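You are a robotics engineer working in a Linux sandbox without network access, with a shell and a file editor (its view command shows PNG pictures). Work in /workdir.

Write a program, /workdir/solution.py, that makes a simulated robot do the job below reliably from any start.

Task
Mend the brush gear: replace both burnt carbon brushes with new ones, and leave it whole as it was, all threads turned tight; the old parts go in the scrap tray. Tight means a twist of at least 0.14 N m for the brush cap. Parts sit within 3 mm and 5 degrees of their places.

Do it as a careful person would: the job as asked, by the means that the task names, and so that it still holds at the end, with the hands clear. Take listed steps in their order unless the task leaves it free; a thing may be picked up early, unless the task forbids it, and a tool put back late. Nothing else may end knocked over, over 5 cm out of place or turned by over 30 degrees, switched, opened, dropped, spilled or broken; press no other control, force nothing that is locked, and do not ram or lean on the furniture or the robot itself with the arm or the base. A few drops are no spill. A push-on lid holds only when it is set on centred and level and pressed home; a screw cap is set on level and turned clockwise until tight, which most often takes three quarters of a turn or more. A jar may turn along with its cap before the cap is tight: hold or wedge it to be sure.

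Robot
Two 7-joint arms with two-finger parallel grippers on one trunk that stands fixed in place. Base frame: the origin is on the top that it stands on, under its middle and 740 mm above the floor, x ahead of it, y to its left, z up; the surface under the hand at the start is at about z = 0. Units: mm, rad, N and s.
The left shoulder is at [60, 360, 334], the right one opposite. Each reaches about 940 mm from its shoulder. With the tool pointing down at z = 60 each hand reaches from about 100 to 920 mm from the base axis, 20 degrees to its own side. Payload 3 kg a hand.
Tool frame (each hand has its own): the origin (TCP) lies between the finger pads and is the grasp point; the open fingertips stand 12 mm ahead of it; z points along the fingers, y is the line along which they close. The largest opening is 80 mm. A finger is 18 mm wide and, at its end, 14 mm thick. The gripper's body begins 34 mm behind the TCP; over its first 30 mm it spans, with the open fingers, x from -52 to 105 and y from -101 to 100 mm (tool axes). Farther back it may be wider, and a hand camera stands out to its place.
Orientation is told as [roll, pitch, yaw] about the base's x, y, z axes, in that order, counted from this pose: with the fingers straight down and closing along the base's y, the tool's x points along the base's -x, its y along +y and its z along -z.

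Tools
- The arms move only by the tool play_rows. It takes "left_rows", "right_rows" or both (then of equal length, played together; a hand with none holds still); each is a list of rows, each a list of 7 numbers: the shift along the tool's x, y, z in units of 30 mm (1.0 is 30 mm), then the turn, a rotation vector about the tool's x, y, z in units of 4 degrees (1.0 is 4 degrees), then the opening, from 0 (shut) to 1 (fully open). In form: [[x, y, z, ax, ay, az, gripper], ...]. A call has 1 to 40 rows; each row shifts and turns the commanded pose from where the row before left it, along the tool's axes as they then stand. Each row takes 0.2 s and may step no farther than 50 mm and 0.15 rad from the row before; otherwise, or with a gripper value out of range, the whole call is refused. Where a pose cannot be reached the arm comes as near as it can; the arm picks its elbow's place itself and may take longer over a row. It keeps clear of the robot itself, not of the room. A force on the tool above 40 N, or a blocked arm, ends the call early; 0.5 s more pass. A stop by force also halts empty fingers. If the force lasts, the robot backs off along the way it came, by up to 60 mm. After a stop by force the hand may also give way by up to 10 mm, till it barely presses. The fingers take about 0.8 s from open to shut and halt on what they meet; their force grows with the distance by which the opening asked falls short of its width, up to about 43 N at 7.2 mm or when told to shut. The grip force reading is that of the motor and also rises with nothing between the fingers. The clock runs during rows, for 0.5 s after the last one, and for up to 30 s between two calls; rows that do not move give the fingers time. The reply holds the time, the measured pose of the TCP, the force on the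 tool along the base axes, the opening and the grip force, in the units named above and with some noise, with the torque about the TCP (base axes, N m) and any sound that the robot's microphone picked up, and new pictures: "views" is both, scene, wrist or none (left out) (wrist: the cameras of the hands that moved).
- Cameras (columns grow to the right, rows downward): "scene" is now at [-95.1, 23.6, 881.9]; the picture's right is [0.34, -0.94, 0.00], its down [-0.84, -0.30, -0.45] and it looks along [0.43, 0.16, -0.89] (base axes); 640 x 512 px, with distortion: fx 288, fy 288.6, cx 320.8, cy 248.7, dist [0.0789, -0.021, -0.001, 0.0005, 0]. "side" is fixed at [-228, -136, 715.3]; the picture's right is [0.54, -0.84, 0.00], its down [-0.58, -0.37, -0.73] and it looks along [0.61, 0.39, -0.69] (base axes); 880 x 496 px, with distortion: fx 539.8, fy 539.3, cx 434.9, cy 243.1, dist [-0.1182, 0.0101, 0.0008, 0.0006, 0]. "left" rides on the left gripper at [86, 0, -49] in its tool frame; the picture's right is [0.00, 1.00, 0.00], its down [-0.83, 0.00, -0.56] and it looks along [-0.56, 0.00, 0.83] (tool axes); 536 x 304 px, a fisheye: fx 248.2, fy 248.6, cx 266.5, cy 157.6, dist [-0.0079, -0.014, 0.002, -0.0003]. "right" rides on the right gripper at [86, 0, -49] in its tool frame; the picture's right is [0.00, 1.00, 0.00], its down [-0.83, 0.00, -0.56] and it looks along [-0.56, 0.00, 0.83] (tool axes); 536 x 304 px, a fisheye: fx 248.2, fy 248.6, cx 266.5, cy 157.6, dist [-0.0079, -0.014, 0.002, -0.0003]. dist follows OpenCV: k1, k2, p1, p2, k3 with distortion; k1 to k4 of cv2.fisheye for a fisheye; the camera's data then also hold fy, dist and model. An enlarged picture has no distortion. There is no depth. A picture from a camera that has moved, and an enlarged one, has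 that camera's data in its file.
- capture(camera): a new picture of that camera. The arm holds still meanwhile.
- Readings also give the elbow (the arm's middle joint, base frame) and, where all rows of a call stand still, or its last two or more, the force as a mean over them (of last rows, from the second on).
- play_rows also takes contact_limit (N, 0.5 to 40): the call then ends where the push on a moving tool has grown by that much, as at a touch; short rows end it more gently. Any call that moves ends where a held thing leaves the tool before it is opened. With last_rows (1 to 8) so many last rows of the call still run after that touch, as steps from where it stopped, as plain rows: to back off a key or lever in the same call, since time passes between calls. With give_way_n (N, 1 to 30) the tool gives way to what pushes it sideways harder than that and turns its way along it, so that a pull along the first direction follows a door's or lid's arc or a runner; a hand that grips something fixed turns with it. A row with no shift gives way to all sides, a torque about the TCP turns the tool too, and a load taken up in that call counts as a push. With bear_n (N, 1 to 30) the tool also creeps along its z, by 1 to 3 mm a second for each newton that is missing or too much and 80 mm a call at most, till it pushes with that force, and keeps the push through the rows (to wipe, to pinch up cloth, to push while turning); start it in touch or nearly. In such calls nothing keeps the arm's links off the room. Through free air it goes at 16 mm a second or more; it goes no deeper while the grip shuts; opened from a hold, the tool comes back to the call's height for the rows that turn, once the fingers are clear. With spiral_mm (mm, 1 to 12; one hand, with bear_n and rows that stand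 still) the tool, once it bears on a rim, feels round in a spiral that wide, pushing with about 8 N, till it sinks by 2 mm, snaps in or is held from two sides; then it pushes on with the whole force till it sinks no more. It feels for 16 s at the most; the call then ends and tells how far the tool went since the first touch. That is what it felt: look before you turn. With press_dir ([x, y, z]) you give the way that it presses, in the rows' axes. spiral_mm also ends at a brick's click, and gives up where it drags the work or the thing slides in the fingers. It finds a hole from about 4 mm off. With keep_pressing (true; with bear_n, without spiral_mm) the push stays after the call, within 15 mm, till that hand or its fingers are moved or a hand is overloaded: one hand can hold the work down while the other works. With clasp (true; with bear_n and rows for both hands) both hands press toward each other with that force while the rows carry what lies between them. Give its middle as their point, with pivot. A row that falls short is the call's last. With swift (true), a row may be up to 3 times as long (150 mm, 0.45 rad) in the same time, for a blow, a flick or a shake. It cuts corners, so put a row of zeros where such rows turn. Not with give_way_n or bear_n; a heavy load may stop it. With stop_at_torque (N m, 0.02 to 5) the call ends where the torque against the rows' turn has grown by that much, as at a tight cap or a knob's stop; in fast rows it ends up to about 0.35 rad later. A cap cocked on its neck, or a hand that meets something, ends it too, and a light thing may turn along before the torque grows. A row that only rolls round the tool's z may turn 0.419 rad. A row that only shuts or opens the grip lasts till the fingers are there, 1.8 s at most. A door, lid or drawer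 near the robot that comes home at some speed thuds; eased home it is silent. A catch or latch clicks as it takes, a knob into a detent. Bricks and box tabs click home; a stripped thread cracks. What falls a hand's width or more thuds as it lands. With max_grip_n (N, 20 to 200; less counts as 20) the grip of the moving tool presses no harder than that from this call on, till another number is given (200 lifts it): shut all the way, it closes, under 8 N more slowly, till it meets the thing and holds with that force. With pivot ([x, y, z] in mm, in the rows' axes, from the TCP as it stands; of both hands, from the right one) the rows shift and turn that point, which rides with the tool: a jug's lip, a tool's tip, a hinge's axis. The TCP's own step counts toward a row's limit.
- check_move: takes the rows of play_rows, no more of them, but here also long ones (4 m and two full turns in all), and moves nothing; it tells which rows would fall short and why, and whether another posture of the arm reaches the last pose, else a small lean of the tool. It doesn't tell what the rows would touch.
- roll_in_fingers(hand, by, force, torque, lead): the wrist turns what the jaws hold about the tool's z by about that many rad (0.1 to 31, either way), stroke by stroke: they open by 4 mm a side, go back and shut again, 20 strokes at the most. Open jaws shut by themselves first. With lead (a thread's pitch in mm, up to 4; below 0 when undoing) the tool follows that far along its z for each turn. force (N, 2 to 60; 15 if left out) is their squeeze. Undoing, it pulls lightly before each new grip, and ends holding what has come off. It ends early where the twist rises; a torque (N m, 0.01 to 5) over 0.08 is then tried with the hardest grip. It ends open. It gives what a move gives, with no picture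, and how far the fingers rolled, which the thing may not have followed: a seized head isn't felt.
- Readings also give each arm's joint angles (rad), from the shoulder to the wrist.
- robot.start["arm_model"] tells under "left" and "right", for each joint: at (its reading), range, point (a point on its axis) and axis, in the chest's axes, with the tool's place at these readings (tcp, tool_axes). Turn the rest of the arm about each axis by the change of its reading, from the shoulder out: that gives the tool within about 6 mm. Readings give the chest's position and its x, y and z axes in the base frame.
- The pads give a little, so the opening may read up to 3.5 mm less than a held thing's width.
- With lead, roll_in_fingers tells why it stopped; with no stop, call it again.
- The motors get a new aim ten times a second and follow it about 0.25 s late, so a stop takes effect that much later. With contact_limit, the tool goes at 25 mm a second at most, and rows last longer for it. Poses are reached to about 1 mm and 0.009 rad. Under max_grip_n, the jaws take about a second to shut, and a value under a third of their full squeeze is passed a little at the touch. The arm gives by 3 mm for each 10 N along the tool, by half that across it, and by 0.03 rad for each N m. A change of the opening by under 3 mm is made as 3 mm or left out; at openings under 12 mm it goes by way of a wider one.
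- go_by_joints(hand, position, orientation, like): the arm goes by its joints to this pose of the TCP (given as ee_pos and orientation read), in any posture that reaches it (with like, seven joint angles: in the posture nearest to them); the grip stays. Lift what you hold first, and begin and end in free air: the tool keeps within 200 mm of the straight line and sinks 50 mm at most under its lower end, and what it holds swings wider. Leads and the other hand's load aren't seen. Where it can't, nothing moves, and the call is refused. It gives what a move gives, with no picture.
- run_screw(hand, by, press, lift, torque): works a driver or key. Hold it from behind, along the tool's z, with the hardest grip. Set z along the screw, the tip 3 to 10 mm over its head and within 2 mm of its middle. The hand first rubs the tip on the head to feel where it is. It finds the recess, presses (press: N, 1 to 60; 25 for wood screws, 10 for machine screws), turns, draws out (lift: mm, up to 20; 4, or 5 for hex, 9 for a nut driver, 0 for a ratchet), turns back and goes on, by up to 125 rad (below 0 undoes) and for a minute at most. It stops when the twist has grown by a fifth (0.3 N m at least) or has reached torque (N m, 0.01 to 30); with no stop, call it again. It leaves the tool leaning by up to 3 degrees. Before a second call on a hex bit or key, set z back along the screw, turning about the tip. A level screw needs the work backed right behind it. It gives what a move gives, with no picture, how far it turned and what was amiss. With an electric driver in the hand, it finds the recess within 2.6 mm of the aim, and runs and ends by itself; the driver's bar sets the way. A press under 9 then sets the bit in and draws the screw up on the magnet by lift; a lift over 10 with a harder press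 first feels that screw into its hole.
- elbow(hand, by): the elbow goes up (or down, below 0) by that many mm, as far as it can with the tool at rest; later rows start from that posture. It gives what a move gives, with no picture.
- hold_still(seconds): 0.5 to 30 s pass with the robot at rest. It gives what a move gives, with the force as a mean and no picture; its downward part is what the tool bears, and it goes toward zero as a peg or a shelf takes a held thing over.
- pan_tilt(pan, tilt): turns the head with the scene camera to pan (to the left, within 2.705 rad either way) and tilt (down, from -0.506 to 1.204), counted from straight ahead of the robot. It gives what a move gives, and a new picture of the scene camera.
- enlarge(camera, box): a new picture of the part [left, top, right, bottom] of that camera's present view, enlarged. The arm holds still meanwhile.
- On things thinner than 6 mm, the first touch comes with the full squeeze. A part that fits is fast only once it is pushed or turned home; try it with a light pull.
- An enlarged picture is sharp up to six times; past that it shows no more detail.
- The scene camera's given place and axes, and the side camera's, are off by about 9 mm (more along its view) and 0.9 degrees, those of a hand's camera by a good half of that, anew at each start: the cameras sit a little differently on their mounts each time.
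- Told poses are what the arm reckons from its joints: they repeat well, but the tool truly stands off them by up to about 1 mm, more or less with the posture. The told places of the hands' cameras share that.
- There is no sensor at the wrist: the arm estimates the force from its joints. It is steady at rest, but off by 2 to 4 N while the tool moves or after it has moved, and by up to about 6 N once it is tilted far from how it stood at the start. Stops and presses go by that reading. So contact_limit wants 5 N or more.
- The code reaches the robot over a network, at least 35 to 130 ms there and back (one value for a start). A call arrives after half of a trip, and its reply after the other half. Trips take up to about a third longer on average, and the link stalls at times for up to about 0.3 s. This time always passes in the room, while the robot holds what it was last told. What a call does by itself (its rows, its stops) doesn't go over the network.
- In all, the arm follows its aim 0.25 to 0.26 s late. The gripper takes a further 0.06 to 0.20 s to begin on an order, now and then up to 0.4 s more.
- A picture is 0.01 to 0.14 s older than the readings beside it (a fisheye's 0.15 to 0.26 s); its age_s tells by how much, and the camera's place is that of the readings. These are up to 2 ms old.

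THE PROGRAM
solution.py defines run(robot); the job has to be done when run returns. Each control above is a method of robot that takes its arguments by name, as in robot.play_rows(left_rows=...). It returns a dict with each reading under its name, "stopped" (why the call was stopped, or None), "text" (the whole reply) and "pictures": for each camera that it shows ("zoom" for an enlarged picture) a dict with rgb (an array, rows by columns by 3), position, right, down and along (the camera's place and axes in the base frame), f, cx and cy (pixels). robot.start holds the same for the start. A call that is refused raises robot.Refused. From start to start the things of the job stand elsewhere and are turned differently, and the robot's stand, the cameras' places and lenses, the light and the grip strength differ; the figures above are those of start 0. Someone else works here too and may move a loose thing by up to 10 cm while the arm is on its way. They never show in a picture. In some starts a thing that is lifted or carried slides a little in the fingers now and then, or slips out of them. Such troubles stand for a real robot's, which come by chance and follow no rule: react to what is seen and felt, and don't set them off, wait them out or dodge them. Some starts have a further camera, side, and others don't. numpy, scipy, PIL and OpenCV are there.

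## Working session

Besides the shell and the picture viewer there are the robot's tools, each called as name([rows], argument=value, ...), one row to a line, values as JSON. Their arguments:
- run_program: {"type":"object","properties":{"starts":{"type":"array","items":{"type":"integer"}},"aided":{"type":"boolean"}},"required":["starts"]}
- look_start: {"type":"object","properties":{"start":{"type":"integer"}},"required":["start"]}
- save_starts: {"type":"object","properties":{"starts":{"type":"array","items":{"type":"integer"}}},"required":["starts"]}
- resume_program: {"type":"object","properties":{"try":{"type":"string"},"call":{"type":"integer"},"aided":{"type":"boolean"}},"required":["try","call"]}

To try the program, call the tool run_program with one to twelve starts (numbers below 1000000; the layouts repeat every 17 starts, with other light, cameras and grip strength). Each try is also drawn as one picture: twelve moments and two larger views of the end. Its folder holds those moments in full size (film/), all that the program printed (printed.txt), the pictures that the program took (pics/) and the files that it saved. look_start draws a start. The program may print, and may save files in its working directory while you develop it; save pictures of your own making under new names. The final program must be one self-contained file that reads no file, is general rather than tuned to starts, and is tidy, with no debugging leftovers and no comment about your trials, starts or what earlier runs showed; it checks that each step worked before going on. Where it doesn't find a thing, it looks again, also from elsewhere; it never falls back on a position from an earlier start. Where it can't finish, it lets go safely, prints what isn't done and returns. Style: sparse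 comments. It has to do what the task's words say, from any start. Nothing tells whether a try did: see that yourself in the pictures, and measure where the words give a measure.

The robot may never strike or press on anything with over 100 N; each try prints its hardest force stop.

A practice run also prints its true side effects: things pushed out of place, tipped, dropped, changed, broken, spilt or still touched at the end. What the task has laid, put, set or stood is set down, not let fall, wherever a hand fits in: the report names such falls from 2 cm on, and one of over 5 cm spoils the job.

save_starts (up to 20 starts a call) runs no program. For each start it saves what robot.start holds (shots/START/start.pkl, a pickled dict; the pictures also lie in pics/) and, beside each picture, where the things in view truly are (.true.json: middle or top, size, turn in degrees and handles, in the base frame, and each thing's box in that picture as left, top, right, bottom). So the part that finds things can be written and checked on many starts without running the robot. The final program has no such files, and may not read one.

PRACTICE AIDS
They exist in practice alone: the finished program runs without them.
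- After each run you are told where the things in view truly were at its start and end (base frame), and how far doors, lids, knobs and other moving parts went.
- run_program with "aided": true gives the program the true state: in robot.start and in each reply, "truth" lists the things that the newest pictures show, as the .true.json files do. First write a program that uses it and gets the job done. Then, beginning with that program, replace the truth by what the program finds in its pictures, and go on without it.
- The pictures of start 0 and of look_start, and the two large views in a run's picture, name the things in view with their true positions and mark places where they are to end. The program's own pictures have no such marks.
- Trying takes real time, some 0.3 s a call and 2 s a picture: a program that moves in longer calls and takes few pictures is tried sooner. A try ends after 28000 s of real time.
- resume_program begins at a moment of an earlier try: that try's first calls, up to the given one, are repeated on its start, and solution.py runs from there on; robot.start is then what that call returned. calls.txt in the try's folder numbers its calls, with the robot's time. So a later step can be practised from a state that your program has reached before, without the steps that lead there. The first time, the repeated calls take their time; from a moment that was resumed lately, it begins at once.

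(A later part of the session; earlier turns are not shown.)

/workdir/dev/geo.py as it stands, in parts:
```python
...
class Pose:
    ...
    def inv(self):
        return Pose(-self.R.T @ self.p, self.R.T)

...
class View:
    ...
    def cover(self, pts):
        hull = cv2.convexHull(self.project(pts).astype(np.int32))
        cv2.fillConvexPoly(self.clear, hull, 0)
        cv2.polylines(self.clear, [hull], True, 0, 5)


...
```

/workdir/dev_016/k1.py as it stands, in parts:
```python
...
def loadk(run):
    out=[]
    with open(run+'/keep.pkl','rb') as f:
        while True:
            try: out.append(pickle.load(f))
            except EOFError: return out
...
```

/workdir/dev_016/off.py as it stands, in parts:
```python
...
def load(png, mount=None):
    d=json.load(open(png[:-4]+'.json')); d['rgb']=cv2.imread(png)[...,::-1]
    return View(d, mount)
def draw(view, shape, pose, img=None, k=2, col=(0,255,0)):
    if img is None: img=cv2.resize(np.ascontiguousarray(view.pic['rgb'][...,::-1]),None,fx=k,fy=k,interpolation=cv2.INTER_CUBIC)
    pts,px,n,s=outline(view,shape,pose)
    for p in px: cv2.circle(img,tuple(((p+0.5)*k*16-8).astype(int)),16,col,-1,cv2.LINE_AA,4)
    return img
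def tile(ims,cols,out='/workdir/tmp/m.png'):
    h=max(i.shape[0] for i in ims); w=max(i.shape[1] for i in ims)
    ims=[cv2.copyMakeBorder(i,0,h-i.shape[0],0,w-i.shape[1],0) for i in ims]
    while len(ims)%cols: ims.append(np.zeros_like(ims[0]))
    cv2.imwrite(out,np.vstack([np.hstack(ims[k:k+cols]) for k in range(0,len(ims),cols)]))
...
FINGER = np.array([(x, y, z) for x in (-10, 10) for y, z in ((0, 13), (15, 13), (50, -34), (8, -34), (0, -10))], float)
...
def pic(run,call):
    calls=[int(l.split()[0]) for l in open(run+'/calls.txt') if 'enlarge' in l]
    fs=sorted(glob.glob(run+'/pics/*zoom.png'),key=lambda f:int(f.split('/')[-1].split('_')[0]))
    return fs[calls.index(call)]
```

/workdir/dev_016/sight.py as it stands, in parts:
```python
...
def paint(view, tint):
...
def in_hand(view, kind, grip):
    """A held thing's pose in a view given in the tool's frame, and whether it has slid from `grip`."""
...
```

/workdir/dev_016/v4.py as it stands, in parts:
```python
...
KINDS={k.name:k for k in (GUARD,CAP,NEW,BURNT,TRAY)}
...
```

run_program(starts=[1,3,8,12,14,15,16,24], aided=true)

```text
start 1: the program ran to its end; ended at 537 s after 363 calls; force stops 2, the hardest at 45 N; side effects: none; picture: runs/018_start1/film.png
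truly, at the start (base frame, mm): new carbon brush middle [231.0, 426.0, 23.0], turned 59.0 degrees; new carbon brush middle [340.0, 293.0, 23.0], turned 44.0 degrees; brush guard middle [325.0, 99.0, 104.0], turned -135.0 degrees; scrap top [487.0, 224.0, 4.0], turned -30.0 degrees; leaflet middle [639.0, 59.0, 133.0], turned -130.0 degrees; yellow coil middle [559.0, 495.0, 12.0], turned -116.0 degrees; blue coil middle [626.0, 569.0, 12.0], turned -150.0 degrees; scrap tray middle [487.0, 224.0, 15.0], turned -30.0 degrees; blue coil middle [626.0, 428.0, 12.0], turned -139.0 degrees; red coil middle [689.0, 499.0, 12.0], turned -155.0 degrees
truly, at the end (base frame, mm): new carbon brush middle [300.0, 75.0, 81.0], turned 45.0 degrees; new carbon brush middle [350.0, 123.0, 81.0], turned 45.0 degrees; brush guard middle [325.0, 99.0, 104.0], turned -135.0 degrees; burnt carbon brush middle [514.0, 210.0, 27.0], turned -135.0 degrees; burnt carbon brush middle [467.0, 236.0, 27.0], turned -135.0 degrees; scrap top [488.0, 225.0, 4.0], turned -30.0 degrees; scrap tray middle [488.0, 225.0, 15.0], turned -30.0 degrees; leaflet middle [639.0, 59.0, 133.0], turned -130.0 degrees
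slid guard 59.2
slid guard 73.1
slid brush cap 202.1
slid new brush 300.8
MISS new brush
slid new brush 303.4
end 537.4

start 3: the program ran to its end; ended at 468 s after 294 calls; force stops 3, the hardest at 44 N; side effects: none; picture: runs/018_start3/film.png
truly, at the start (base frame, mm): new carbon brush middle [94.0, 56.0, 23.0], turned -133.0 degrees; new carbon brush middle [189.0, 81.0, 23.0], turned 163.0 degrees; brush guard middle [219.0, -7.0, 104.0], turned -135.0 degrees; scrap top [369.0, 123.0, 4.0], turned 135.0 degrees; leaflet middle [510.0, -24.0, 133.0], turned -135.0 degrees; blue coil middle [520.0, 322.0, 12.0], turned -139.0 degrees; hand nut middle [562.0, 244.0, 8.0], turned -135.0 degrees; red coil middle [583.0, 392.0, 12.0], turned -155.0 degrees; connection board middle [651.0, 297.0, 9.0], turned -135.0 degrees; yellow coil middle [453.0, 389.0, 12.0], turned -116.0 degrees; blue coil middle [520.0, 463.0, 12.0], turned -150.0 degrees; scrap tray middle [369.0, 123.0, 15.0], turned 135.0 degrees
truly, at the end (base frame, mm): new carbon brush middle [195.0, -32.0, 81.0], turned 45.0 degrees; new carbon brush middle [244.0, 18.0, 81.0], turned -134.0 degrees; brush guard middle [219.0, -7.0, 105.0], turned -135.0 degrees; burnt carbon brush middle [389.0, 105.0, 27.0], turned -135.0 degrees; burnt carbon brush middle [351.0, 141.0, 27.0], turned -135.0 degrees; scrap top [369.0, 123.0, 4.0], turned 135.0 degrees; scrap tray middle [369.0, 123.0, 15.0], turned 135.0 degrees; leaflet middle [510.0, -24.0, 133.0], turned -135.0 degrees
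end 467.7

start 8: the program ran to its end; ended at 228 s after 138 calls; force stops 0; side effects: none; picture: runs/018_start8/film.png
truly, at the start (base frame, mm): new carbon brush middle [394.0, 89.0, 31.0], turned 41.0 degrees; new carbon brush middle [156.0, 149.0, 23.0], turned 9.0 degrees; brush guard middle [290.0, 64.0, 104.0], turned -135.0 degrees; scrap top [503.0, 215.0, 4.0], turned -91.0 degrees; leaflet middle [559.0, -50.0, 133.0], turned -136.0 degrees; yellow coil middle [523.0, 460.0, 12.0], turned -116.0 degrees; blue coil middle [590.0, 392.0, 12.0], turned -139.0 degrees; scrap tray middle [503.0, 215.0, 15.0], turned -91.0 degrees; hand nut middle [633.0, 315.0, 8.0], turned -135.0 degrees; blue coil middle [590.0, 534.0, 12.0], turned -150.0 degrees; red coil middle [654.0, 463.0, 12.0], turned -155.0 degrees
truly, at the end (base frame, mm): new carbon brush middle [394.0, 89.0, 31.0], turned 41.0 degrees; new carbon brush middle [156.0, 149.0, 23.0], turned 9.0 degrees; brush cap middle [268.0, 292.0, 14.0], turned -135.0 degrees; brush cap middle [411.0, 184.0, 14.0], turned -180.0 degrees; brush guard middle [220.0, 184.0, 30.0], turned -90.0 degrees; burnt carbon brush middle [507.0, 189.0, 27.0], turned -135.0 degrees; burnt carbon brush middle [265.0, 39.0, 81.0], turned -135.0 degrees; scrap top [503.0, 215.0, 4.0], turned -91.0 degrees; leaflet middle [559.0, -50.0, 133.0], turned -136.0 degrees; scrap tray middle [503.0, 215.0, 15.0], turned -91.0 degrees; hand nut middle [633.0, 315.0, 8.0], turned -135.0 degrees; blue coil middle [590.0, 392.0, 12.0], turned -139.0 degrees; yellow coil middle [523.0, 460.0, 12.0], turned -116.0 degrees; connection board middle [721.0, 368.0, 9.0], turned -135.0 degrees; red coil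 middle [654.0, 463.0, 12.0], turned -155.0 degrees
LOST a burnt brush is not where it was set down
lost burnt brush [506.4 188.5  27. ] yaw45.1 z[  0.   0. 100.] 196.6
found burnt brush [468.4 169.2  10. ] yaw102.7 z[-100.    2.    0.] 223.8
Stopped: the hand cannot get at a burnt brush. Not done: scrapping burnt brush 1, scrapping burnt brush 2, fitting new brush 1, fitting new brush 2, screwing on cap 1, screwing on cap 2, putting the guard back, taking the hand away.

start 12: the program ran to its end; ended at 417 s after 300 calls; force stops 0; side effects: none; picture: runs/018_start12/film.png
truly, at the start (base frame, mm): new carbon brush middle [296.0, 248.0, 23.0], turned 165.0 degrees; new carbon brush middle [406.0, 158.0, 6.0], turned 85.0 degrees; brush guard middle [290.0, 64.0, 104.0], turned -135.0 degrees; scrap top [484.0, 214.0, 4.0], turned -146.0 degrees; leaflet middle [561.0, -9.0, 133.0], turned -127.0 degrees; yellow coil middle [523.0, 460.0, 12.0], turned -116.0 degrees; blue coil middle [590.0, 392.0, 12.0], turned -139.0 degrees; blue coil middle [590.0, 534.0, 12.0], turned -150.0 degrees; red coil middle [654.0, 463.0, 12.0], turned -155.0 degrees; hand nut middle [633.0, 315.0, 8.0], turned -135.0 degrees; scrap tray middle [484.0, 214.0, 15.0], turned -146.0 degrees; connection board middle [721.0, 368.0, 9.0], turned -135.0 degrees
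truly, at the end (base frame, mm): new carbon brush middle [296.0, 248.0, 23.0], turned 165.0 degrees; new carbon brush middle [256.0, 376.0, 6.0], turned -178.0 degrees; brush cap middle [280.0, 315.0, 14.0], turned -135.0 degrees; brush cap middle [305.0, -129.0, 14.0], turned -135.0 degrees; brush guard middle [196.0, 159.0, 30.0], turned -90.0 degrees; burnt carbon brush middle [464.0, 199.0, 27.0], turned -135.0 degrees; burnt carbon brush middle [506.0, 229.0, 27.0], turned -135.0 degrees; scrap top [484.0, 214.0, 4.0], turned -146.0 degrees; yellow coil middle [523.0, 460.0, 12.0], turned -116.0 degrees; scrap tray middle [484.0, 214.0, 15.0], turned -146.0 degrees; blue coil middle [590.0, 392.0, 12.0], turned -139.0 degrees; blue coil middle [590.0, 534.0, 12.0], turned -150.0 degrees
Stopped: a new brush cannot be stood up. Not done: fitting new brush 1, fitting new brush 2, screwing on cap 1, screwing on cap 2, putting the guard back, taking the hand away.

start 14: the program ran to its end; ended at 72 s after 37 calls; force stops 0; side effects: none; picture: runs/018_start14/film.png
truly, at the start (base frame, mm): new carbon brush middle [399.0, 200.0, 6.0], turned -172.0 degrees; new carbon brush middle [164.0, 131.0, 23.0], turned 95.0 degrees; brush guard middle [290.0, 64.0, 104.0], turned -135.0 degrees; scrap top [495.0, 240.0, 4.0], turned -128.0 degrees; leaflet middle [612.0, 7.0, 133.0], turned -143.0 degrees; yellow coil middle [523.0, 460.0, 12.0], turned -116.0 degrees; blue coil middle [590.0, 392.0, 12.0], turned -139.0 degrees; blue coil middle [590.0, 534.0, 12.0], turned -150.0 degrees; red coil middle [654.0, 463.0, 12.0], turned -155.0 degrees; scrap tray middle [495.0, 240.0, 15.0], turned -128.0 degrees; hand nut middle [633.0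, 315.0, 8.0], turned -135.0 degrees
truly, at the end (base frame, mm): new carbon brush middle [398.0, 201.0, 6.0], turned -98.0 degrees; new carbon brush middle [164.0, 131.0, 23.0], turned 95.0 degrees; brush guard middle [290.0, 64.0, 104.0], turned -135.0 degrees; scrap top [496.0, 240.0, 4.0], turned -128.0 degrees; scrap tray middle [496.0, 240.0, 15.0], turned -128.0 degrees; leaflet middle [612.0, 7.0, 133.0], turned -143.0 degrees; hand nut middle [633.0, 315.0, 8.0], turned -135.0 degrees; blue coil middle [590.0, 392.0, 12.0], turned -139.0 degrees; yellow coil middle [523.0, 460.0, 12.0], turned -116.0 degrees; red coil middle [654.0, 463.0, 12.0], turned -155.0 degrees; connection board middle [721.0, 368.0, 9.0], turned -135.0 degrees
Stopped: there is no room to set a new brush down. Not done: standing the new brushes up, taking off the guard, unscrewing cap 1, unscrewing cap 2, scrapping burnt brush 1, scrapping burnt brush 2, fitting new brush 1, fitting new brush 2, screwing on cap 1, screwing on cap 2, putting the guard back, taking the hand away.

start 15: the program ran to its end; ended at 226 s after 147 calls; force stops 0; side effects: none; picture: runs/018_start15/film.png
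truly, at the start (base frame, mm): new carbon brush middle [382.0, -24.0, 23.0], turned -84.0 degrees; new carbon brush middle [241.0, 256.0, 23.0], turned 0.0 degrees; brush guard middle [290.0, 64.0, 104.0], turned -135.0 degrees; scrap top [490.0, 194.0, 4.0], turned -147.0 degrees; leaflet middle [556.0, -63.0, 133.0], turned -142.0 degrees; yellow coil middle [523.0, 460.0, 12.0], turned -116.0 degrees; blue coil middle [590.0, 392.0, 12.0], turned -139.0 degrees; blue coil middle [590.0, 534.0, 12.0], turned -150.0 degrees; red coil middle [654.0, 463.0, 12.0], turned -155.0 degrees; hand nut middle [633.0, 315.0, 8.0], turned -135.0 degrees; scrap tray middle [490.0, 194.0, 15.0], turned -147.0 degrees; connection board middle [721.0, 368.0, 9.0], turned -135.0 degrees
truly, at the end (base frame, mm): new carbon brush middle [382.0, -24.0, 23.0], turned -84.0 degrees; new carbon brush middle [241.0, 256.0, 23.0], turned 0.0 degrees; brush cap middle [280.0, 317.0, 14.0], turned -133.0 degrees; brush cap middle [339.0, 353.0, 14.0], turned 134.0 degrees; brush guard middle [197.0, 159.0, 30.0], turned -89.0 degrees; burnt carbon brush middle [469.0, 182.0, 27.0], turned -135.0 degrees; burnt carbon brush middle [514.0, 209.0, 27.0], turned -135.0 degrees; scrap top [491.0, 194.0, 4.0], turned -147.0 degrees; scrap tray middle [491.0, 194.0, 15.0], turned -147.0 degrees; hand nut middle [633.0, 315.0, 8.0], turned -135.0 degrees; blue coil middle [590.0, 392.0, 12.0], turned -139.0 degrees; leaflet middle [556.0, -63.0, 133.0], turned -142.0 degrees; yellow coil middle [523.0, 460.0, 12.0], turned -116.0 degrees; connection board middle [721.0, 368.0, 9.0], turned -135.0 degrees; red coil middle [654.0, 463.0, 12.0], turned -155.0 degrees; blue coil middle [590.0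, 534.0, 12.0], turned -150.0 degrees
Stopped: the hand cannot get at a new brush. Not done: fitting new brush 1, fitting new brush 2, screwing on cap 1, screwing on cap 2, putting the guard back, taking the hand away.

start 16: the program ran to its end; ended at 221 s after 142 calls; force stops 0; side effects: none; picture: runs/018_start16/film.png
truly, at the start (base frame, mm): new carbon brush middle [154.0, 131.0, 23.0], turned -133.0 degrees; new carbon brush middle [326.0, -24.0, 23.0], turned 0.0 degrees; brush guard middle [290.0, 64.0, 104.0], turned -135.0 degrees; scrap top [487.0, 162.0, 4.0], turned -129.0 degrees; leaflet middle [539.0, -44.0, 133.0], turned -135.0 degrees; yellow coil middle [523.0, 460.0, 12.0], turned -116.0 degrees; blue coil middle [590.0, 392.0, 12.0], turned -139.0 degrees; hand nut middle [633.0, 315.0, 8.0], turned -135.0 degrees; blue coil middle [590.0, 534.0, 12.0], turned -150.0 degrees; red coil middle [654.0, 463.0, 12.0], turned -155.0 degrees; scrap tray middle [487.0, 162.0, 15.0], turned -129.0 degrees; connection board middle [721.0, 368.0, 9.0], turned -135.0 degrees
truly, at the end (base frame, mm): new carbon brush middle [154.0, 131.0, 23.0], turned -133.0 degrees; new carbon brush middle [326.0, -24.0, 23.0], turned 0.0 degrees; brush cap middle [268.0, 268.0, 14.0], turned -133.0 degrees; brush cap middle [272.0, 343.0, 14.0], turned -134.0 degrees; brush guard middle [210.0, 172.0, 30.0], turned -90.0 degrees; burnt carbon brush middle [471.0, 141.0, 27.0], turned -135.0 degrees; burnt carbon brush middle [504.0, 183.0, 27.0], turned -135.0 degrees; scrap top [487.0, 162.0, 4.0], turned -129.0 degrees; scrap tray middle [487.0, 162.0, 15.0], turned -129.0 degrees; leaflet middle [539.0, -44.0, 133.0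], turned -135.0 degrees; hand nut middle [633.0, 315.0, 8.0], turned -135.0 degrees; blue coil middle [590.0, 392.0, 12.0], turned -139.0 degrees; yellow coil middle [523.0, 460.0, 12.0], turned -116.0 degrees; connection board middle [721.0, 368.0, 9.0], turned -135.0 degrees; red coil middle [654.0, 463.0, 12.0], turned -155.0 degrees; blue coil middle [590.0, 534.0, 12.0], turned -150.0 degrees
Stopped: the hand cannot get at a new brush. Not done: fitting new brush 1, fitting new brush 2, screwing on cap 1, screwing on cap 2, putting the guard back, taking the hand away.

start 24: the program ran to its end; ended at 319 s after 199 calls; force stops 0; side effects: none; picture: runs/018_start24/film.png
truly, at the start (base frame, mm): new carbon brush middle [529.0, 237.0, 23.0], turned 172.0 degrees; new carbon brush middle [159.0, 182.0, 23.0], turned -9.0 degrees; brush guard middle [290.0, 64.0, 104.0], turned -135.0 degrees; scrap top [458.0, 144.0, 4.0], turned 134.0 degrees; leaflet middle [590.0, -2.0, 133.0], turned -136.0 degrees; yellow coil middle [523.0, 460.0, 12.0], turned -116.0 degrees; blue coil middle [590.0, 392.0, 12.0], turned -139.0 degrees; hand nut middle [633.0, 315.0, 8.0], turned -135.0 degrees; scrap tray middle [458.0, 144.0, 15.0], turned 134.0 degrees; red coil middle [654.0, 463.0, 12.0], turned -155.0 degrees; blue coil middle [590.0, 534.0, 12.0], turned -150.0 degrees; connection board middle [721.0, 368.0, 9.0], turned -135.0 degrees
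truly, at the end (base frame, mm): new carbon brush middle [529.0, 237.0, 23.0], turned 172.0 degrees; new carbon brush middle [159.0, 182.0, 23.0], turned -9.0 degrees; brush cap middle [280.0, 292.0, 14.0], turned -134.0 degrees; brush cap middle [321.0, 355.0, 14.0], turned -135.0 degrees; brush guard middle [220.0, 183.0, 30.0], turned -90.0 degrees; burnt carbon brush middle [481.0, 121.0, 27.0], turned -135.0 degrees; burnt carbon brush middle [442.0, 158.0, 27.0], turned -135.0 degrees; scrap top [462.0, 141.0, 4.0], turned 134.0 degrees; scrap tray middle [462.0, 141.0, 15.0], turned 134.0 degrees; leaflet middle [590.0, -2.0, 133.0], turned -136.0 degrees; hand nut middle [633.0, 315.0, 8.0], turned -135.0 degrees; blue coil middle [590.0, 392.0, 12.0], turned -139.0 degrees; yellow coil middle [523.0, 460.0, 12.0], turned -116.0 degrees; connection board middle [721.0, 368.0, 9.0], turned -135.0 degrees; red coil middle [654.0, 463.0, 12.0], turned -155.0 degrees
LOST a burnt brush is not where it was set down
lost burnt brush [439.7 160.9  27. ] yaw45.1 z[  0.  -0. 100.] 218.8
found burnt brush [389.  171.3  14. ] yaw134.2 z[72. 70.  0.] 260.1
LOST the fingers have missed a part
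lost burnt brush [393.5 171.6  14. ] yaw134.0 z[72. 70.  0.] 272.9
found burnt brush [454.7 188.3  14. ] yaw135.7 z[70. 72.  0.] 314.8
Stopped: the hand cannot get at a burnt brush. Not done: scrapping burnt brush 2, fitting new brush 1, fitting new brush 2, screwing on cap 1, screwing on cap 2, putting the guard back, taking the hand away.
```

```bash
cd /workdir && cat dev/v1.py dev/v4.py dev/k1.py dev/off.py; for s in 1; do echo == $s; grep -v '^ ' runs/018_start$s/log.txt | cut -c1-230; done
```

```text
import sys; sys.path.insert(0,'/workdir/dev')
from off import *
out=[]
for a in sys.argv[1:]:
    r,c=a.split(':'); im=cv2.imread(pic('/workdir/runs/'+r,int(c))); im=cv2.resize(im,(420,420)); cv2.putText(im,a,(5,15),0,0.5,(0,255,255)); out.append(im)
tile(out,min(4,len(out)))
import sys; sys.path.insert(0,'/workdir/dev')
from off import *
from k1 import loadk
KINDS={k.name:k for k in (GUARD,CAP,NEW,BURNT,TRAY)}
def room_of(run, step):
    K=loadk(run); b=[d for d in K if 'bound' in d][0]; d=[d for d in K if d['what']=='step' and d['name']==step][0]
    room=Room(Pose(*d['gear']),d['tint']); room.bound=b['bound'].astype(np.float32)
    for n,p in d['things']: room.add(KINDS[n],p and Pose(*p))
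    return room
def gmap(room,k=1.0):
    h=room.heights(); pts=room.gear(grid(-300,400,-330,330,1.5/k,0)); i=room.index(pts); h=h[i[...,0],i[...,1]].T[::-1]
    img=cv2.applyColorMap((np.sqrt(np.clip(h/300,0,1))*255).astype(np.uint8),cv2.COLORMAP_TURBO); img[h==0]=255
    return img
if __name__=='__main__':
    tile([gmap(room_of(f'/workdir/runs/016_start{s}','fitting new brush 2')) for s in (12,14,15,16)],4)
import pickle,sys
def loadk(run):
    out=[]
    with open(run+'/keep.pkl','rb') as f:
        while True:
            try: out.append(pickle.load(f))
            except EOFError: return out
if __name__=='__main__':
  for r in sys.argv[1:]:
    K=loadk(r); print(r)
    last=None
    for d in K:
        c=[(t['centre'],t['yaw']) for t in d['truth'] if t['name']=='brush cap' and 'centre' in t and abs(t['centre'][2]-94)<3]
        if c and c!=last: print('  ',d['what'],d.get('name',''),d['call'],c); last=c
# offline helpers
import json, glob, os, re, sys, time
import numpy as np, cv2
for f in os.environ.get('PARTS','geo fit shapes coarse calib sight room arm').split():
    exec(open(f'/workdir/dev/{f}.py').read())
np.set_printoptions(suppress=True, precision=2, linewidth=200)
def load(png, mount=None):
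    d=json.load(open(png[:-4]+'.json')); d['rgb']=cv2.imread(png)[...,::-1]
    return View(d, mount)
def draw(view, shape, pose, img=None, k=2, col=(0,255,0)):
    if img is None: img=cv2.resize(np.ascontiguousarray(view.pic['rgb'][...,::-1]),None,fx=k,fy=k,interpolation=cv2.INTER_CUBIC)
    pts,px,n,s=outline(view,shape,pose)
    for p in px: cv2.circle(img,tuple(((p+0.5)*k*16-8).astype(int)),16,col,-1,cv2.LINE_AA,4)
    return img
def tile(ims,cols,out='/workdir/tmp/m.png'):
    h=max(i.shape[0] for i in ims); w=max(i.shape[1] for i in ims)
    ims=[cv2.copyMakeBorder(i,0,h-i.shape[0],0,w-i.shape[1],0) for i in ims]
    while len(ims)%cols: ims.append(np.zeros_like(ims[0]))
    cv2.imwrite(out,np.vstack([np.hstack(ims[k:k+cols]) for k in range(0,len(ims),cols)]))
GC={1:(325.3,99),2:(325.3,99),4:(325.3,99),9:(325.3,99),5:(254.6,28.3),3:(219.2,-7.1)}
def gear_true(s): return flat(*GC.get(s%17,(290,63.6)),0,rad(45))
FINGER = np.array([(x, y, z) for x in (-10, 10) for y, z in ((0, 13), (15, 13), (50, -34), (8, -34), (0, -10))], float)
LENS=Pose([86,0,-49],Rotation.from_matrix(np.column_stack([[0,1,0],[-0.828,0,-0.5605],[-0.5605,0,0.828]])).as_matrix())
def wrist(png,m,width=80):
    v=load(png,m); at=v.told*LENS.inv(); v.at=at
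    for side in (-1,1): v.cover(at((FINGER+[0,width/2,0])*[1,side,1]))
    return v
BR={0:[(179,134,23,-106),(239,246,23,113)],1:[(231,426,23,59),(340,293,23,44)],2:[(259,173,23,34),(384,428,23,-92)],3:[(94,56,23,-133),(189,81,23,163)],4:[(225,216,23,-112),(255,184,23,30)],5:[(134,94,23,109),(252,280,23,91)],6:[(184,124,23,146),(294,317,23,-151)],7:[(159,182,23,-9),(529,237,23,172)],8:[(156,149,23,9),(394,89,31,41)],9:[(215,138,23,-101),(330,239,23,-20)],10:[(215,248,23,82),(275,221,23,-135)],11:[(232,167,23,140),(460,364,23,-171)],12:[(296,248,23,165),(406,158,6,85)],13:[(327,311,23,62),(430,430,23,156)],14:[(164,131,23,95),(399,200,6,-172)],15:[(241,256,23,0),(382,-24,23,-84)],16:[(154,131,23,-133),(326,-24,23,0)]}
S14=[35,36,37,41,42,44,45,46,47,48,49,50]
import pickle
def setup(s):
    m,p,yaw=pickle.load(open('/workdir/tmp/cal14.pkl','rb'))[s]
    fs=sorted(glob.glob(f'/workdir/runs/014_start{s}/pics/*zoom.png'))
    vs=[wrist(f,m) for f in fs[1:]]
    tint=np.median(np.vstack([v.soft[:380][v.clear[:380]>0] for v in vs[2:6]]),0)
    G=flat(*p,yaw)
    room=Room(G,tint); room.add(GUARD,G); room.prepare(vs)
    return [v for v in vs if v.f<400],[v for v in vs if v.f>=400],room
LOG=[]
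def trace_seed(kind,rest,at,m,pose,score): LOG.append(f'{rest}@{at[0]:.0f},{at[1]:.0f}:{m:.2f}>{score:.2f}')
def hmap(room,k=2,but=None):
    h=room.heights(but)[50:320,100:380]
    img=cv2.applyColorMap((np.sqrt(np.clip(h/300,0,1))*255).astype(np.uint8),cv2.COLORMAP_TURBO); img[h==0]=255
    return cv2.resize(img[::-1,::-1],None,fx=k,fy=k,interpolation=cv2.INTER_NEAREST)
def pic(run,call):
    calls=[int(l.split()[0]) for l in open(run+'/calls.txt') if 'enlarge' in l]
    fs=sorted(glob.glob(run+'/pics/*zoom.png'),key=lambda f:int(f.split('/')[-1].split('_')[0]))
    return fs[calls.index(call)]
== 1
STEP finding the parts 0.0 call 0
GEAR guard [323.1  99.5   0. ] yaw45.0 z[  0.   0. 100.] TRUE [325.0, 99.0, 104.0] yaw-135.0 tilt0 [-6.5 -1.5  9.3  2.9 -1.9 12. ]
SEEN scrap tray [484.9 224.3   0. ] yaw150.3 z[  0.   0. 100.] TRUE [487.0, 224.0, 15.0] yaw-30.0 tilt0 
SEEN new brush [338.3 292.8  23. ] yaw41.0 z[  0.   0. 100.] TRUE [340.0, 293.0, 23.0] yaw44.0 tilt0 
SEEN new brush [228.8 426.5  23. ] yaw60.5 z[  0.   0. 100.] TRUE [231.0, 426.0, 23.0] yaw59.0 tilt0 
STEP standing the new brushes up 37.0 call 28
STEP taking off the guard 37.0 call 28
SITS 31 guard [ 0.5  0.1 -0.1] 0.99 0.81 [323.6  99.5  -0.1] TRUE [325.0, 99.0, 104.0] yaw-135.0 tilt0
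GRIP 39 guard [  0.1   0.  129.1] -> [-42.9  -0.1 -19.2] -21.1 0.32 0.55 SLID [202.2 227.2 -32.7] yaw134.8 z[ 26. -26.  93.] TRUE [233.0, 197.0, 52.0] yaw-45.0 tilt0
GRIP 45 guard [-42.9  -0.1 109.9] -> [-0.  -0.1  0. ] -0.0 0.58 0.68  [231.5 200.2 -48.6] yaw135.2 z[  1.  -2. 100.] TRUE [238.0, 192.0, 45.0] yaw-45.0 tilt17
GRIP 55 guard [-42.9  -0.1 109.9] -> [35.2 -0.1 15.8] 18.0 0.23 0.41 SLID [307.  367.2 -51.2] yaw-134.5 z[-21. -21.  95.] TRUE [286.0, 345.0, 45.0] yaw46.0 tilt16
GRIP 61 guard [ -7.7  -0.3 125.7] -> [0.1 0.1 0.2] -0.0 0.54 0.54  [148.3  76.6 -51.9] yaw-134.8 z[ -0.   0. 100.] TRUE [148.0, 76.0, 49.0] yaw45.0 tilt1
STEP unscrewing cap 1 83.5 call 65
SITS 68 brush cap [-0.5  0.6 -0.1] 0.76 0.54 [347.3 124.8  93.9] TRUE [350.0, 124.0, 94.0] yaw-135.0 tilt0
GRIP 92 brush cap [-0.3 -0.   5.6] -> [-0.   0.1 -0.1] -0.0 0.33 0.46  [280.7 303.9  36. ] yaw-90.0 z[ -1.   0. 100.] TRUE [279.0, 303.0, 37.0] yaw-178.0 tilt0
STEP unscrewing cap 2 142.4 call 96
SITS 99 brush cap [-0.1  0.4 -0. ] 0.73 0.54 [298.2  75.1  94. ] TRUE [301.0, 74.0, 94.0] yaw-135.0 tilt0
GRIP 127 brush cap [-0.1 -0.   6.6] -> [-2.1 -0.3 -2.3] -0.0 0.10 0.35 SLID [328.2 350.5  39.4] yaw-44.6 z[  0.  -0. 100.] TRUE [330.0, 352.0, 41.0] yaw136.0 tilt0
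GRIP 131 brush cap [-2.2 -0.3  4.3] -> [-0.  -0.4 -0.1] -0.0 0.40 0.40  [327.7 352.5  35.9] yaw-44.6 z[  0.  -0. 100.] TRUE [330.0, 353.0, 37.0] yaw136.0 tilt0
STEP scrapping burnt brush 1 210.4 call 135
SITS 138 burnt brush [0.5 0.1 4. ] 0.71 0.21 [348.3 124.4  85. ] TRUE [350.0, 124.0, 81.0] yaw-135.0 tilt0
GLANCE 145 scrap tray [484.9 224.3   0. ] yaw150.3 z[  0.   0. 100.] -> [488.9 222.4   0. ] yaw151.1 z[  0.   0. 100.] 0.58 TRUE [487.0, 224.0, 15.0] yaw-30.0 tilt0
GRIP 149 burnt brush [ 0.6  0.  20.5] -> [0.3 0.3 0.1] 0.0 0.52 0.52  [511.8 210.   49.5] yaw44.9 z[ -0.  -0. 100.] TRUE [513.0, 209.0, 50.0] yaw-135.0 tilt1
GLANCE 154 burnt brush [511.7 209.8  27. ] yaw45.0 z[ -0.   0. 100.] -> [512.7 208.5  27. ] yaw45.1 z[  0.   0. 100.] 0.41 TRUE [514.0, 210.0, 27.0] yaw-135.0 tilt0
STEP scrapping burnt brush 2 232.7 call 154
SITS 157 burnt brush [0.4 0.2 4. ] 0.67 0.19 [298.8  74.9  85. ] TRUE [301.0, 74.0, 81.0] yaw-135.0 tilt0
GLANCE 164 scrap tray [488.9 222.4   0. ] yaw151.1 z[  0.   0. 100.] -> [487.1 223.6   0. ] yaw150.5 z[  0.   0. 100.] 0.69 TRUE [488.0, 225.0, 15.0] yaw-30.0 tilt0
GRIP 168 burnt brush [-0.1  0.  21.7] -> [ 0.3 -0.   0.3] 0.0 0.51 0.60  [465.2 237.7  49.5] yaw44.8 z[ -0.  -0. 100.] TRUE [467.0, 237.0, 50.0] yaw-135.0 tilt1
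GLANCE 173 burnt brush [464.4 236.4  27. ] yaw45.0 z[ -0.  -0. 100.] -> [466.1 235.5  27. ] yaw44.9 z[  0.   0. 100.] 0.30 TRUE [467.0, 236.0, 27.0] yaw-135.0 tilt0
STEP fitting new brush 1 254.2 call 173
NOTE grips 54
GLANCE 176 new brush [338.3 292.8  23. ] yaw41.0 z[  0.   0. 100.] -> [339.1 292.4  23. ] yaw43.6 z[  0.   0. 100.] 0.73 TRUE [340.0, 293.0, 23.0] yaw44.0 tilt0
GRIP 183 new brush [-0.1  0.  20.6] -> [ 0.1  0.5 -0.3] 0.0 0.71 0.74  [346.1 124.1 134.2] yaw44.8 z[ -0.  -1. 100.] TRUE [347.0, 124.0, 132.0] yaw45.0 tilt0
HOLDER 0 [ 0.5 -0.3 -0. ] 0.89
SITS 190 new brush [ 0.1 -0.  -1. ] 0.90 0.57 [347.9 124.2  80. ] TRUE [350.0, 123.0, 81.0] yaw45.0 tilt0
STEP fitting new brush 2 276.0 call 190
NOTE grips 76
GLANCE 204 new brush [228.8 426.5  23. ] yaw60.5 z[  0.   0. 100.] -> [230.2 426.1  23. ] yaw58.6 z[  0.   0. 100.] 0.69 TRUE [231.0, 426.0, 23.0] yaw59.0 tilt0
GRIP 217 new brush [ 4.5 -0.  20.4] -> [-2.8  0.4  5. ] 3.0 0.50 0.69 SLID [295.5  76.9 131.1] yaw45.2 z[ -4.   3. 100.] TRUE [299.0, 74.0, 134.0] yaw45.0 tilt0
NOTE MISS new brush
GRIP 221 new brush [ 1.6  0.4 25.4] -> [-5.4  0.2  6.9] 15.0 0.43 0.61 SLID [346.3 -38.8  38.8] yaw45.1 z[-18.  18.  97.] TRUE [355.0, -46.0, 47.0] yaw45.0 tilt3
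GRIP 225 new brush [-3.8  0.6 32.4] -> [-0.2  0.6 -0. ] -0.0 0.52 0.56  [328.  -55.4  46. ] yaw0.2 z[ -0.  -0. 100.] TRUE [330.0, -69.0, 50.0] yaw0.0 tilt18
NOTE grips 34
GLANCE 232 new brush [328. -56.  23.] yaw0.0 z[  0.   0. 100.] -> [328.2 -62.3  23. ] yaw-0.1 z[  0.   0. 100.] 0.73 TRUE [330.0, -62.0, 23.0] yaw0.0 tilt0
NOTE grips 35
GLANCE 235 new brush [328.2 -62.3  23. ] yaw-0.1 z[  0.   0. 100.] -> [328.3 -62.1  23. ] yaw-0.3 z[  0.   0. 100.] 0.74 TRUE [330.0, -62.0, 23.0] yaw0.0 tilt0
GRIP 242 new brush [-0.5 -0.  21.1] -> [-0.1 -0.4 -0.3] 0.0 0.74 0.75  [297.9  74.9 135.4] yaw45.0 z[  0.   0. 100.] TRUE [298.0, 75.0, 135.0] yaw45.0 tilt1
HOLDER 1 [ 0.5 -0.5 -0. ] 0.91
SITS 249 new brush [ 0.   0.  -1.2] 0.88 0.57 [298.4  74.7  79.8] TRUE [300.0, 75.0, 81.0] yaw45.0 tilt0
STEP screwing on cap 1 336.8 call 249
NOTE grips 36
GLANCE 252 brush cap [280. 304.  14.] yaw-89.9 z[  0.   0. 100.] -> [275.3 303.5  14. ] yaw3.9 z[  0.   0. 100.] 0.60 TRUE [278.0, 304.0, 14.0] yaw-178.0 tilt0
GRIP 259 brush cap [-0.8  0.   6.2] -> [-0.1 -0.2  0.3] 0.0 0.36 0.36  [347.6 124.9 135.7] yaw-24.2 z[  1.  -0. 100.] TRUE [348.0, 125.0, 136.0] yaw-26.0 tilt0
NOTE turned 3.64212896032802
SITS 301 brush cap [ 0.2 -0.1  7.2] 0.16 0.08 [347.5 124.7 101.2] TRUE [350.0, 124.0, 94.0] yaw121.0 tilt0
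STEP screwing on cap 2 429.9 call 301
NOTE grips 43
GLANCE 306 brush cap [328. 352.  14.] yaw-44.3 z[  0.   0. 100.] -> [328.8 354.   14. ] yaw-8.0 z[  0.   0. 100.] 0.61 TRUE [330.0, 353.0, 14.0] yaw136.0 tilt0
GRIP 313 brush cap [ 0.3 -0.   5.8] -> [-0.  -0.   0.1] -0.0 0.36 0.41  [299.3  74.7 134.5] yaw-1.1 z[ -0.  -0. 100.] TRUE [299.0, 74.0, 135.0] yaw143.0 tilt0
NOTE turned 3.0629697560046583
SITS 345 brush cap [ 0.2 -0.  -0.5] 0.39 0.28 [298.4  75.1  93.5] TRUE [301.0, 74.0, 94.0] yaw136.0 tilt0
STEP putting the guard back 510.6 call 345
NOTE grips 10
GLANCE 348 guard [148.  76. -74.] yaw-134.8 z[  0.   0. 100.] -> [147.5  77.1 -74. ] yaw45.1 z[  0.   0. 100.] 0.76 TRUE [149.0, 76.0, 30.0] yaw45.0 tilt0
GRIP 355 guard [ -0.2  -0.  129.3] -> [-0.1 -0.3 -0.4] 0.0 0.53 0.63  [323.7  99.9  54.2] yaw45.1 z[  0.  -0. 100.] TRUE [323.0, 99.0, 155.0] yaw-135.0 tilt0
SITS 361 guard [-0.2 -0.6 -0.4] 0.95 0.77 [323.4  99.   -0.4] TRUE [325.0, 99.0, 104.0] yaw-135.0 tilt0
STEP taking the hand away 534.8 call 361
STEP end 537.4 call 363
```

```bash
cd /workdir && cat dev/t17.py; cat > dev/v5.py <<'E'
# in-hand overlay: python dev/v5.py run:call ...
import sys; sys.path.insert(0,'/workdir/dev')
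from v4 import *
def trace_hand(a,b): print('stayed %.2f best %.2f'%(a,b))
import off; off.trace_hand=trace_hand
def hand_view(run,call):
    d=[d for d in loadk(run) if d['what']=='grip' and d['call']==call][0]
    v=load(pic(run,call),d['mount']); at=Pose(*d['at'])
    for side in (-1,1): v.cover(at((FINGER+[0,d['width']/2,0])*[1,side,1]))
    paint(v,d['tint']); v.told=at.inv()*v.told
    return v,KINDS[d['kind']],Pose(*d['grip']),at,d
if __name__=='__main__':
    out=[]
    for a in sys.argv[1:]:
        r,c=a.split(':'); v,kind,grip,at,d=hand_view('/workdir/runs/'+r,int(c))
        g,slid=in_hand(v,kind,grip)
        im=draw(v,kind.shape,grip,k=1); im=draw(v,kind.shape,g,im,k=1,col=(0,0,255))
        im=cv2.resize(im,(520,520)); cv2.putText(im,a,(5,15),0,0.5,(0,255,255)); out.append(im)
    tile(out,min(3,len(out)))
E
python dev/v5.py 018_start1:39 018_start1:45 018_start1:61 018_start1:217 018_start1:221 018_start1:127
```

```text
from t14 import *
import off
def room_at(d):
    room=Room(Pose(*d['gear']),d['tint'])
    for n,p in d['things']: room.add(KINDS[n],p and Pose(*p))
    return room
def glances(runs,name):
    for r in runs:
        for d in loadk(r):
            if d['what']=='glance' and d['kind']==name:
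                v=load(pic(r,d['call']),d['mount']); at=Pose(*d['at'])
                for side in (-1,1): v.cover(at((FINGER+[0,d['width']/2,0])*[1,side,1]))
                if name=='scrap tray' and d['grip']: v.cover(at(Pose(*d['grip'])(BURNT.corners)))
                yield r,d,v
def walls(a,b,t,e):
    return [block(-a,a,b-t,b,0,30,e,None,6),block(-a,a,-b,t-b,0,30,e,None,6),block(a-t,a,-b,b,0,30,e,None,6),block(-a,t-a,-b,b,0,30,e,None,6)]
M={'solid':TRAY.shape,
 'w1':[block(-66,66,-46,46,0,4,"top crease","red",6)]+walls(69,49,3,"top foot"),
 'w2':[block(-66,66,-46,46,0,4,"top crease","red",6)]+walls(70,50,3,"top foot"),
 'w3':[block(-67,67,-47,47,0,4,"top crease","red",6)]+walls(70,50,3,"top foot crease"),
}
if __name__=='__main__':
    G=list(glances(R16,'scrap tray')); out=[]
    for name,shape in M.items():
        kind=Kind('scrap tray',shape,[ON_END],(HALF,),4); E=[]
        for i,(r,d,v) in enumerate(G):
            room=room_at(d); tray=[t for t in room.things if t.kind is TRAY][0]; room.prepare([v],tray)
            tr=[t for t in d['truth'] if t['name']=='scrap tray'][0]; T=flat(*tr['centre'][:2],0,rad(tr['yaw']))
            p,sc=match([v],kind,T.p+[3,-3,0],0,16)
            E.append([np.linalg.norm(p.p-T.p),abs(math.degrees(wrap(p.yaw-T.yaw,HALF))),sc,rate([v],kind,T)[0]])
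            if name=='w3' and i%6==0: out.append(draw(v,shape,T,k=0.9))
        print(name); print(np.percentile(E,[0,10,50,90,100],axis=0).T)
    tile(out,5)
stayed 0.32 best 0.55
stayed 0.58 best 0.68
stayed 0.54 best 0.54
stayed 0.50 best 0.69
stayed 0.43 best 0.61
stayed 0.10 best 0.35
```

View /workdir/tmp/m.png

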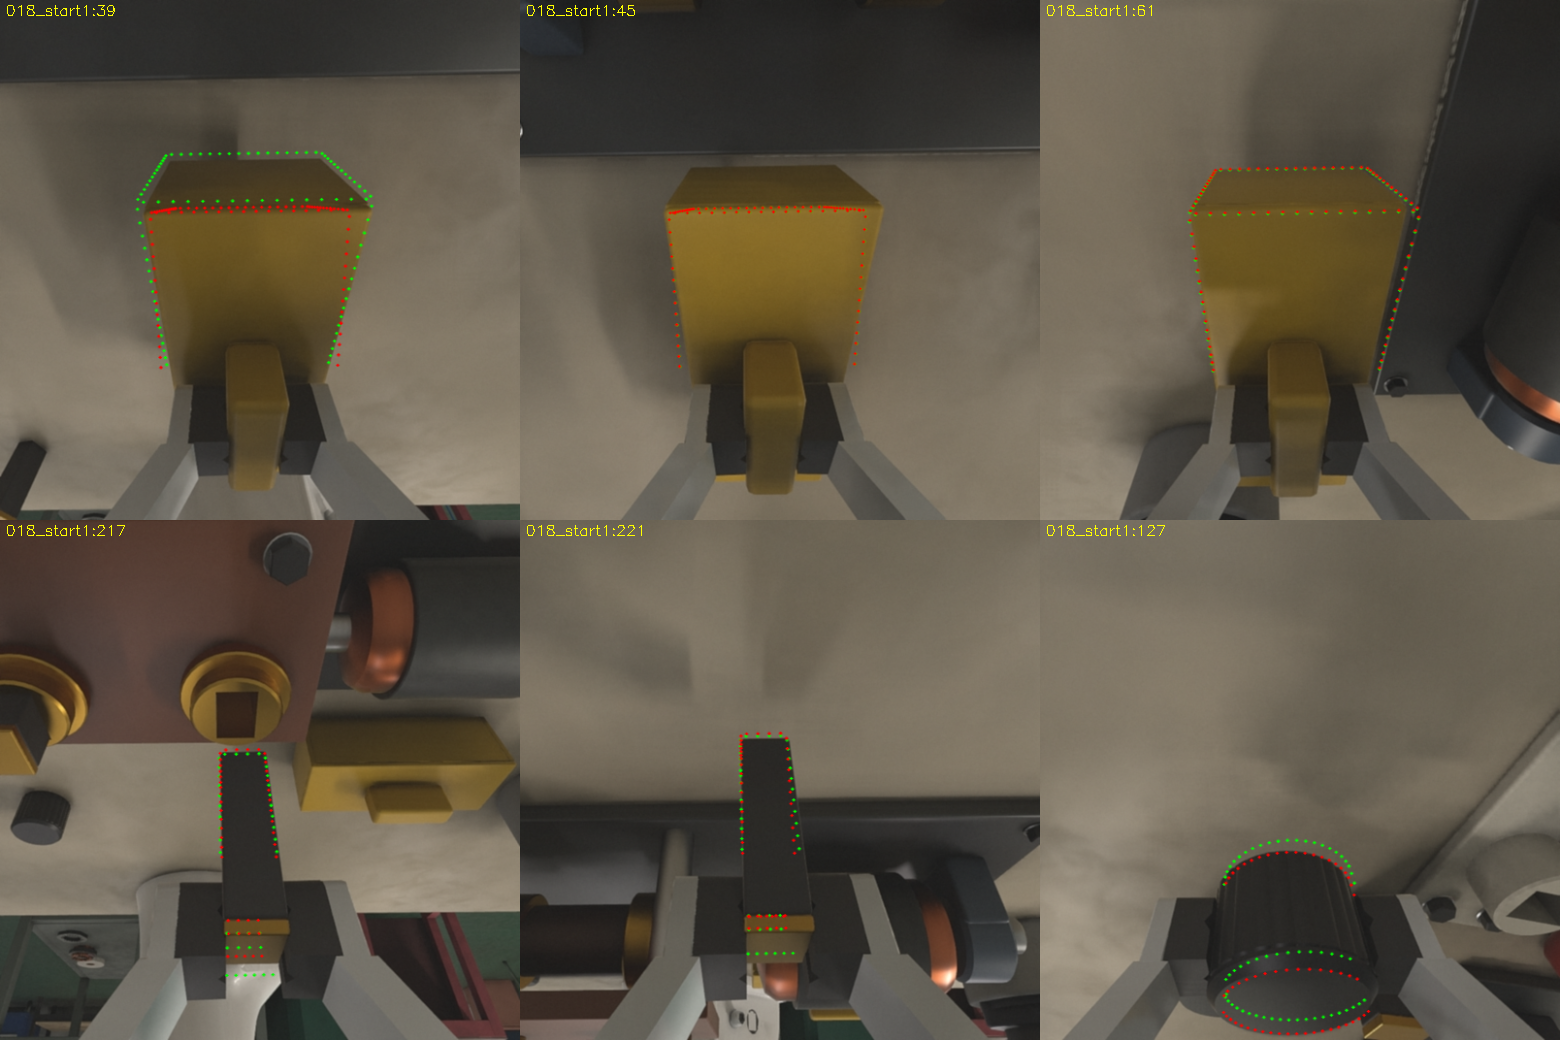

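```bash
cd /workdir && for s in 8 24; do echo == $s; grep -v '^ ' runs/018_start$s/log.txt | grep -A12 'scrapping burnt brush' | grep -E 'GLANCE|FOUND|NOTE' | cut -c1-210; done; grep -h 'GLANCE.*burnt' runs/018_*/log.txt | awk '{print $2, $(NF-6)}' | tr '\n' ';'
```

```text
== 8
GLANCE 111 scrap tray [501.7 214.8   0. ] yaw89.0 z[  0.   0. 100.] -> [506.9 214.5   0. ] yaw89.0 z[  0.   0. 100.] 0.62 TRUE [503.0, 215.0, 15.0] yaw-91.0 tilt0
GLANCE 120 burnt brush [506.4 188.5  27. ] yaw45.1 z[  0.   0. 100.] -> [501.8 177.2  27. ] yaw49.8 z[  0.   0. 100.] 0.27 TRUE [507.0, 189.0, 27.0] yaw-135.0 tilt0
NOTE LOST a burnt brush is not where it was set down
NOTE on seat 0.01094360535535785 0
GLANCE 133 burnt brush [458.  162.8  27. ] yaw-1.6 z[  0.   0. 100.] -> [458.4 171.4  14. ] yaw179.0 z[  2. 100.   0.] 0.14 TRUE [507.0, 189.0, 27.0] yaw-135.0 tilt0
GLANCE 136 burnt brush [458.  162.8  27. ] yaw-1.6 z[  0.   0. 100.] -> [468.4 169.2  10. ] yaw178.7 z[-100.    2.    0.] 0.41 TRUE [507.0, 189.0, 27.0] yaw-135.0 tilt0
FOUND burnt brush [468.4 169.2  10. ] yaw102.7 z[-100.    2.    0.] TRUE [507.0, 189.0, 27.0] yaw-135.0 tilt0 
NOTE grips 0
== 24
GLANCE 111 scrap tray [455.4 142.    0. ] yaw133.8 z[  0.   0. 100.] -> [458.8 143.5   0. ] yaw133.8 z[  0.   0. 100.] 0.77 TRUE [458.0, 144.0, 15.0] yaw134.0 tilt0
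GLANCE 120 burnt brush [476.8 124.7  27. ] yaw45.1 z[  0.   0. 100.] -> [477.3 124.5  27. ] yaw45.8 z[  0.   0. 100.] 0.46 TRUE [477.0, 125.0, 27.0] yaw-135.0 tilt0
GLANCE 130 scrap tray [458.8 143.5   0. ] yaw133.8 z[  0.   0. 100.] -> [458.1 142.5   0. ] yaw135.1 z[  0.   0. 100.] 0.73 TRUE [458.0, 144.0, 15.0] yaw134.0 tilt0
GLANCE 139 burnt brush [439.7 160.9  27. ] yaw45.1 z[  0.  -0. 100.] -> [437.8 158.6  10. ] yaw130.6 z[-65.  76.   0.] 0.23 TRUE [439.0, 161.0, 27.0] yaw-135.0 tilt0
NOTE LOST a burnt brush is not where it was set down
NOTE on seat 0.010622980629506121 2
GLANCE 152 burnt brush [269.8   7.8  80. ] yaw168.0 z[-98.  21.   0.] -> [269.2  -4.3  84. ] yaw45.1 z[ 71. -71.   0.] 0.30 
GLANCE 155 burnt brush [269.8   7.8  80. ] yaw168.0 z[-98.  21.   0.] -> [258.9  -4.   84. ] yaw177.7 z[  4. 100.   0.] 0.10 
GLANCE 158 burnt brush [269.8   7.8  80. ] yaw168.0 z[-98.  21.   0.] -> [283.5  10.6  80. ] yaw45.1 z[71. 71.  0.] 0.16 
GLANCE 161 burnt brush [397.5 177.2  14. ] yaw140.9 z[63. 78.  0.] -> [408.  183.1  10. ] yaw48.3 z[67. 75.  0.] 0.28 TRUE [439.0, 161.0, 27.0] yaw-135.0 tilt0
GLANCE 164 burnt brush [397.5 177.2  14. ] yaw140.9 z[63. 78.  0.] -> [389.  171.3  14. ] yaw134.2 z[72. 70.  0.] 0.45 TRUE [439.0, 161.0, 27.0] yaw-135.0 tilt0
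154 0.41;173 0.30;175 0.48;194 0.45;126 0.49;145 0.36;121 0.48;140 0.49;120 0.46;139 0.23;152 ];155 ];158 80.;161 0.28;164 0.45;167 0.38;185 0.24;188 0.25;191 0.20;194 0.23;197 0.41;128 0.71;147 0.52;120 0.27;133 0.14;136 0.41;
```

```bash
cd /workdir && python dev/v1.py 018_start8:120 018_start24:139 018_start1:173 018_start15:128 018_start8:136 018_start24:164 018_start1:138 018_start1:149
```

```text
Traceback (most recent call last):
  File "/workdir/dev/v1.py", line 5, in <module>
    r,c=a.split(':'); im=cv2.imread(pic('/workdir/runs/'+r,int(c))); im=cv2.resize(im,(420,420)); cv2.putText(im,a,(5,15),0,0.5,(0,255,255)); out.append(im)
                                    ~~~^^^^^^^^^^^^^^^^^^^^^^^^^^^
  File "/workdir/dev/off.py", line 48, in pic
    return fs[calls.index(call)]
              ~~~~~~~~~~~^^^^^^
ValueError: 128 is not in list
```

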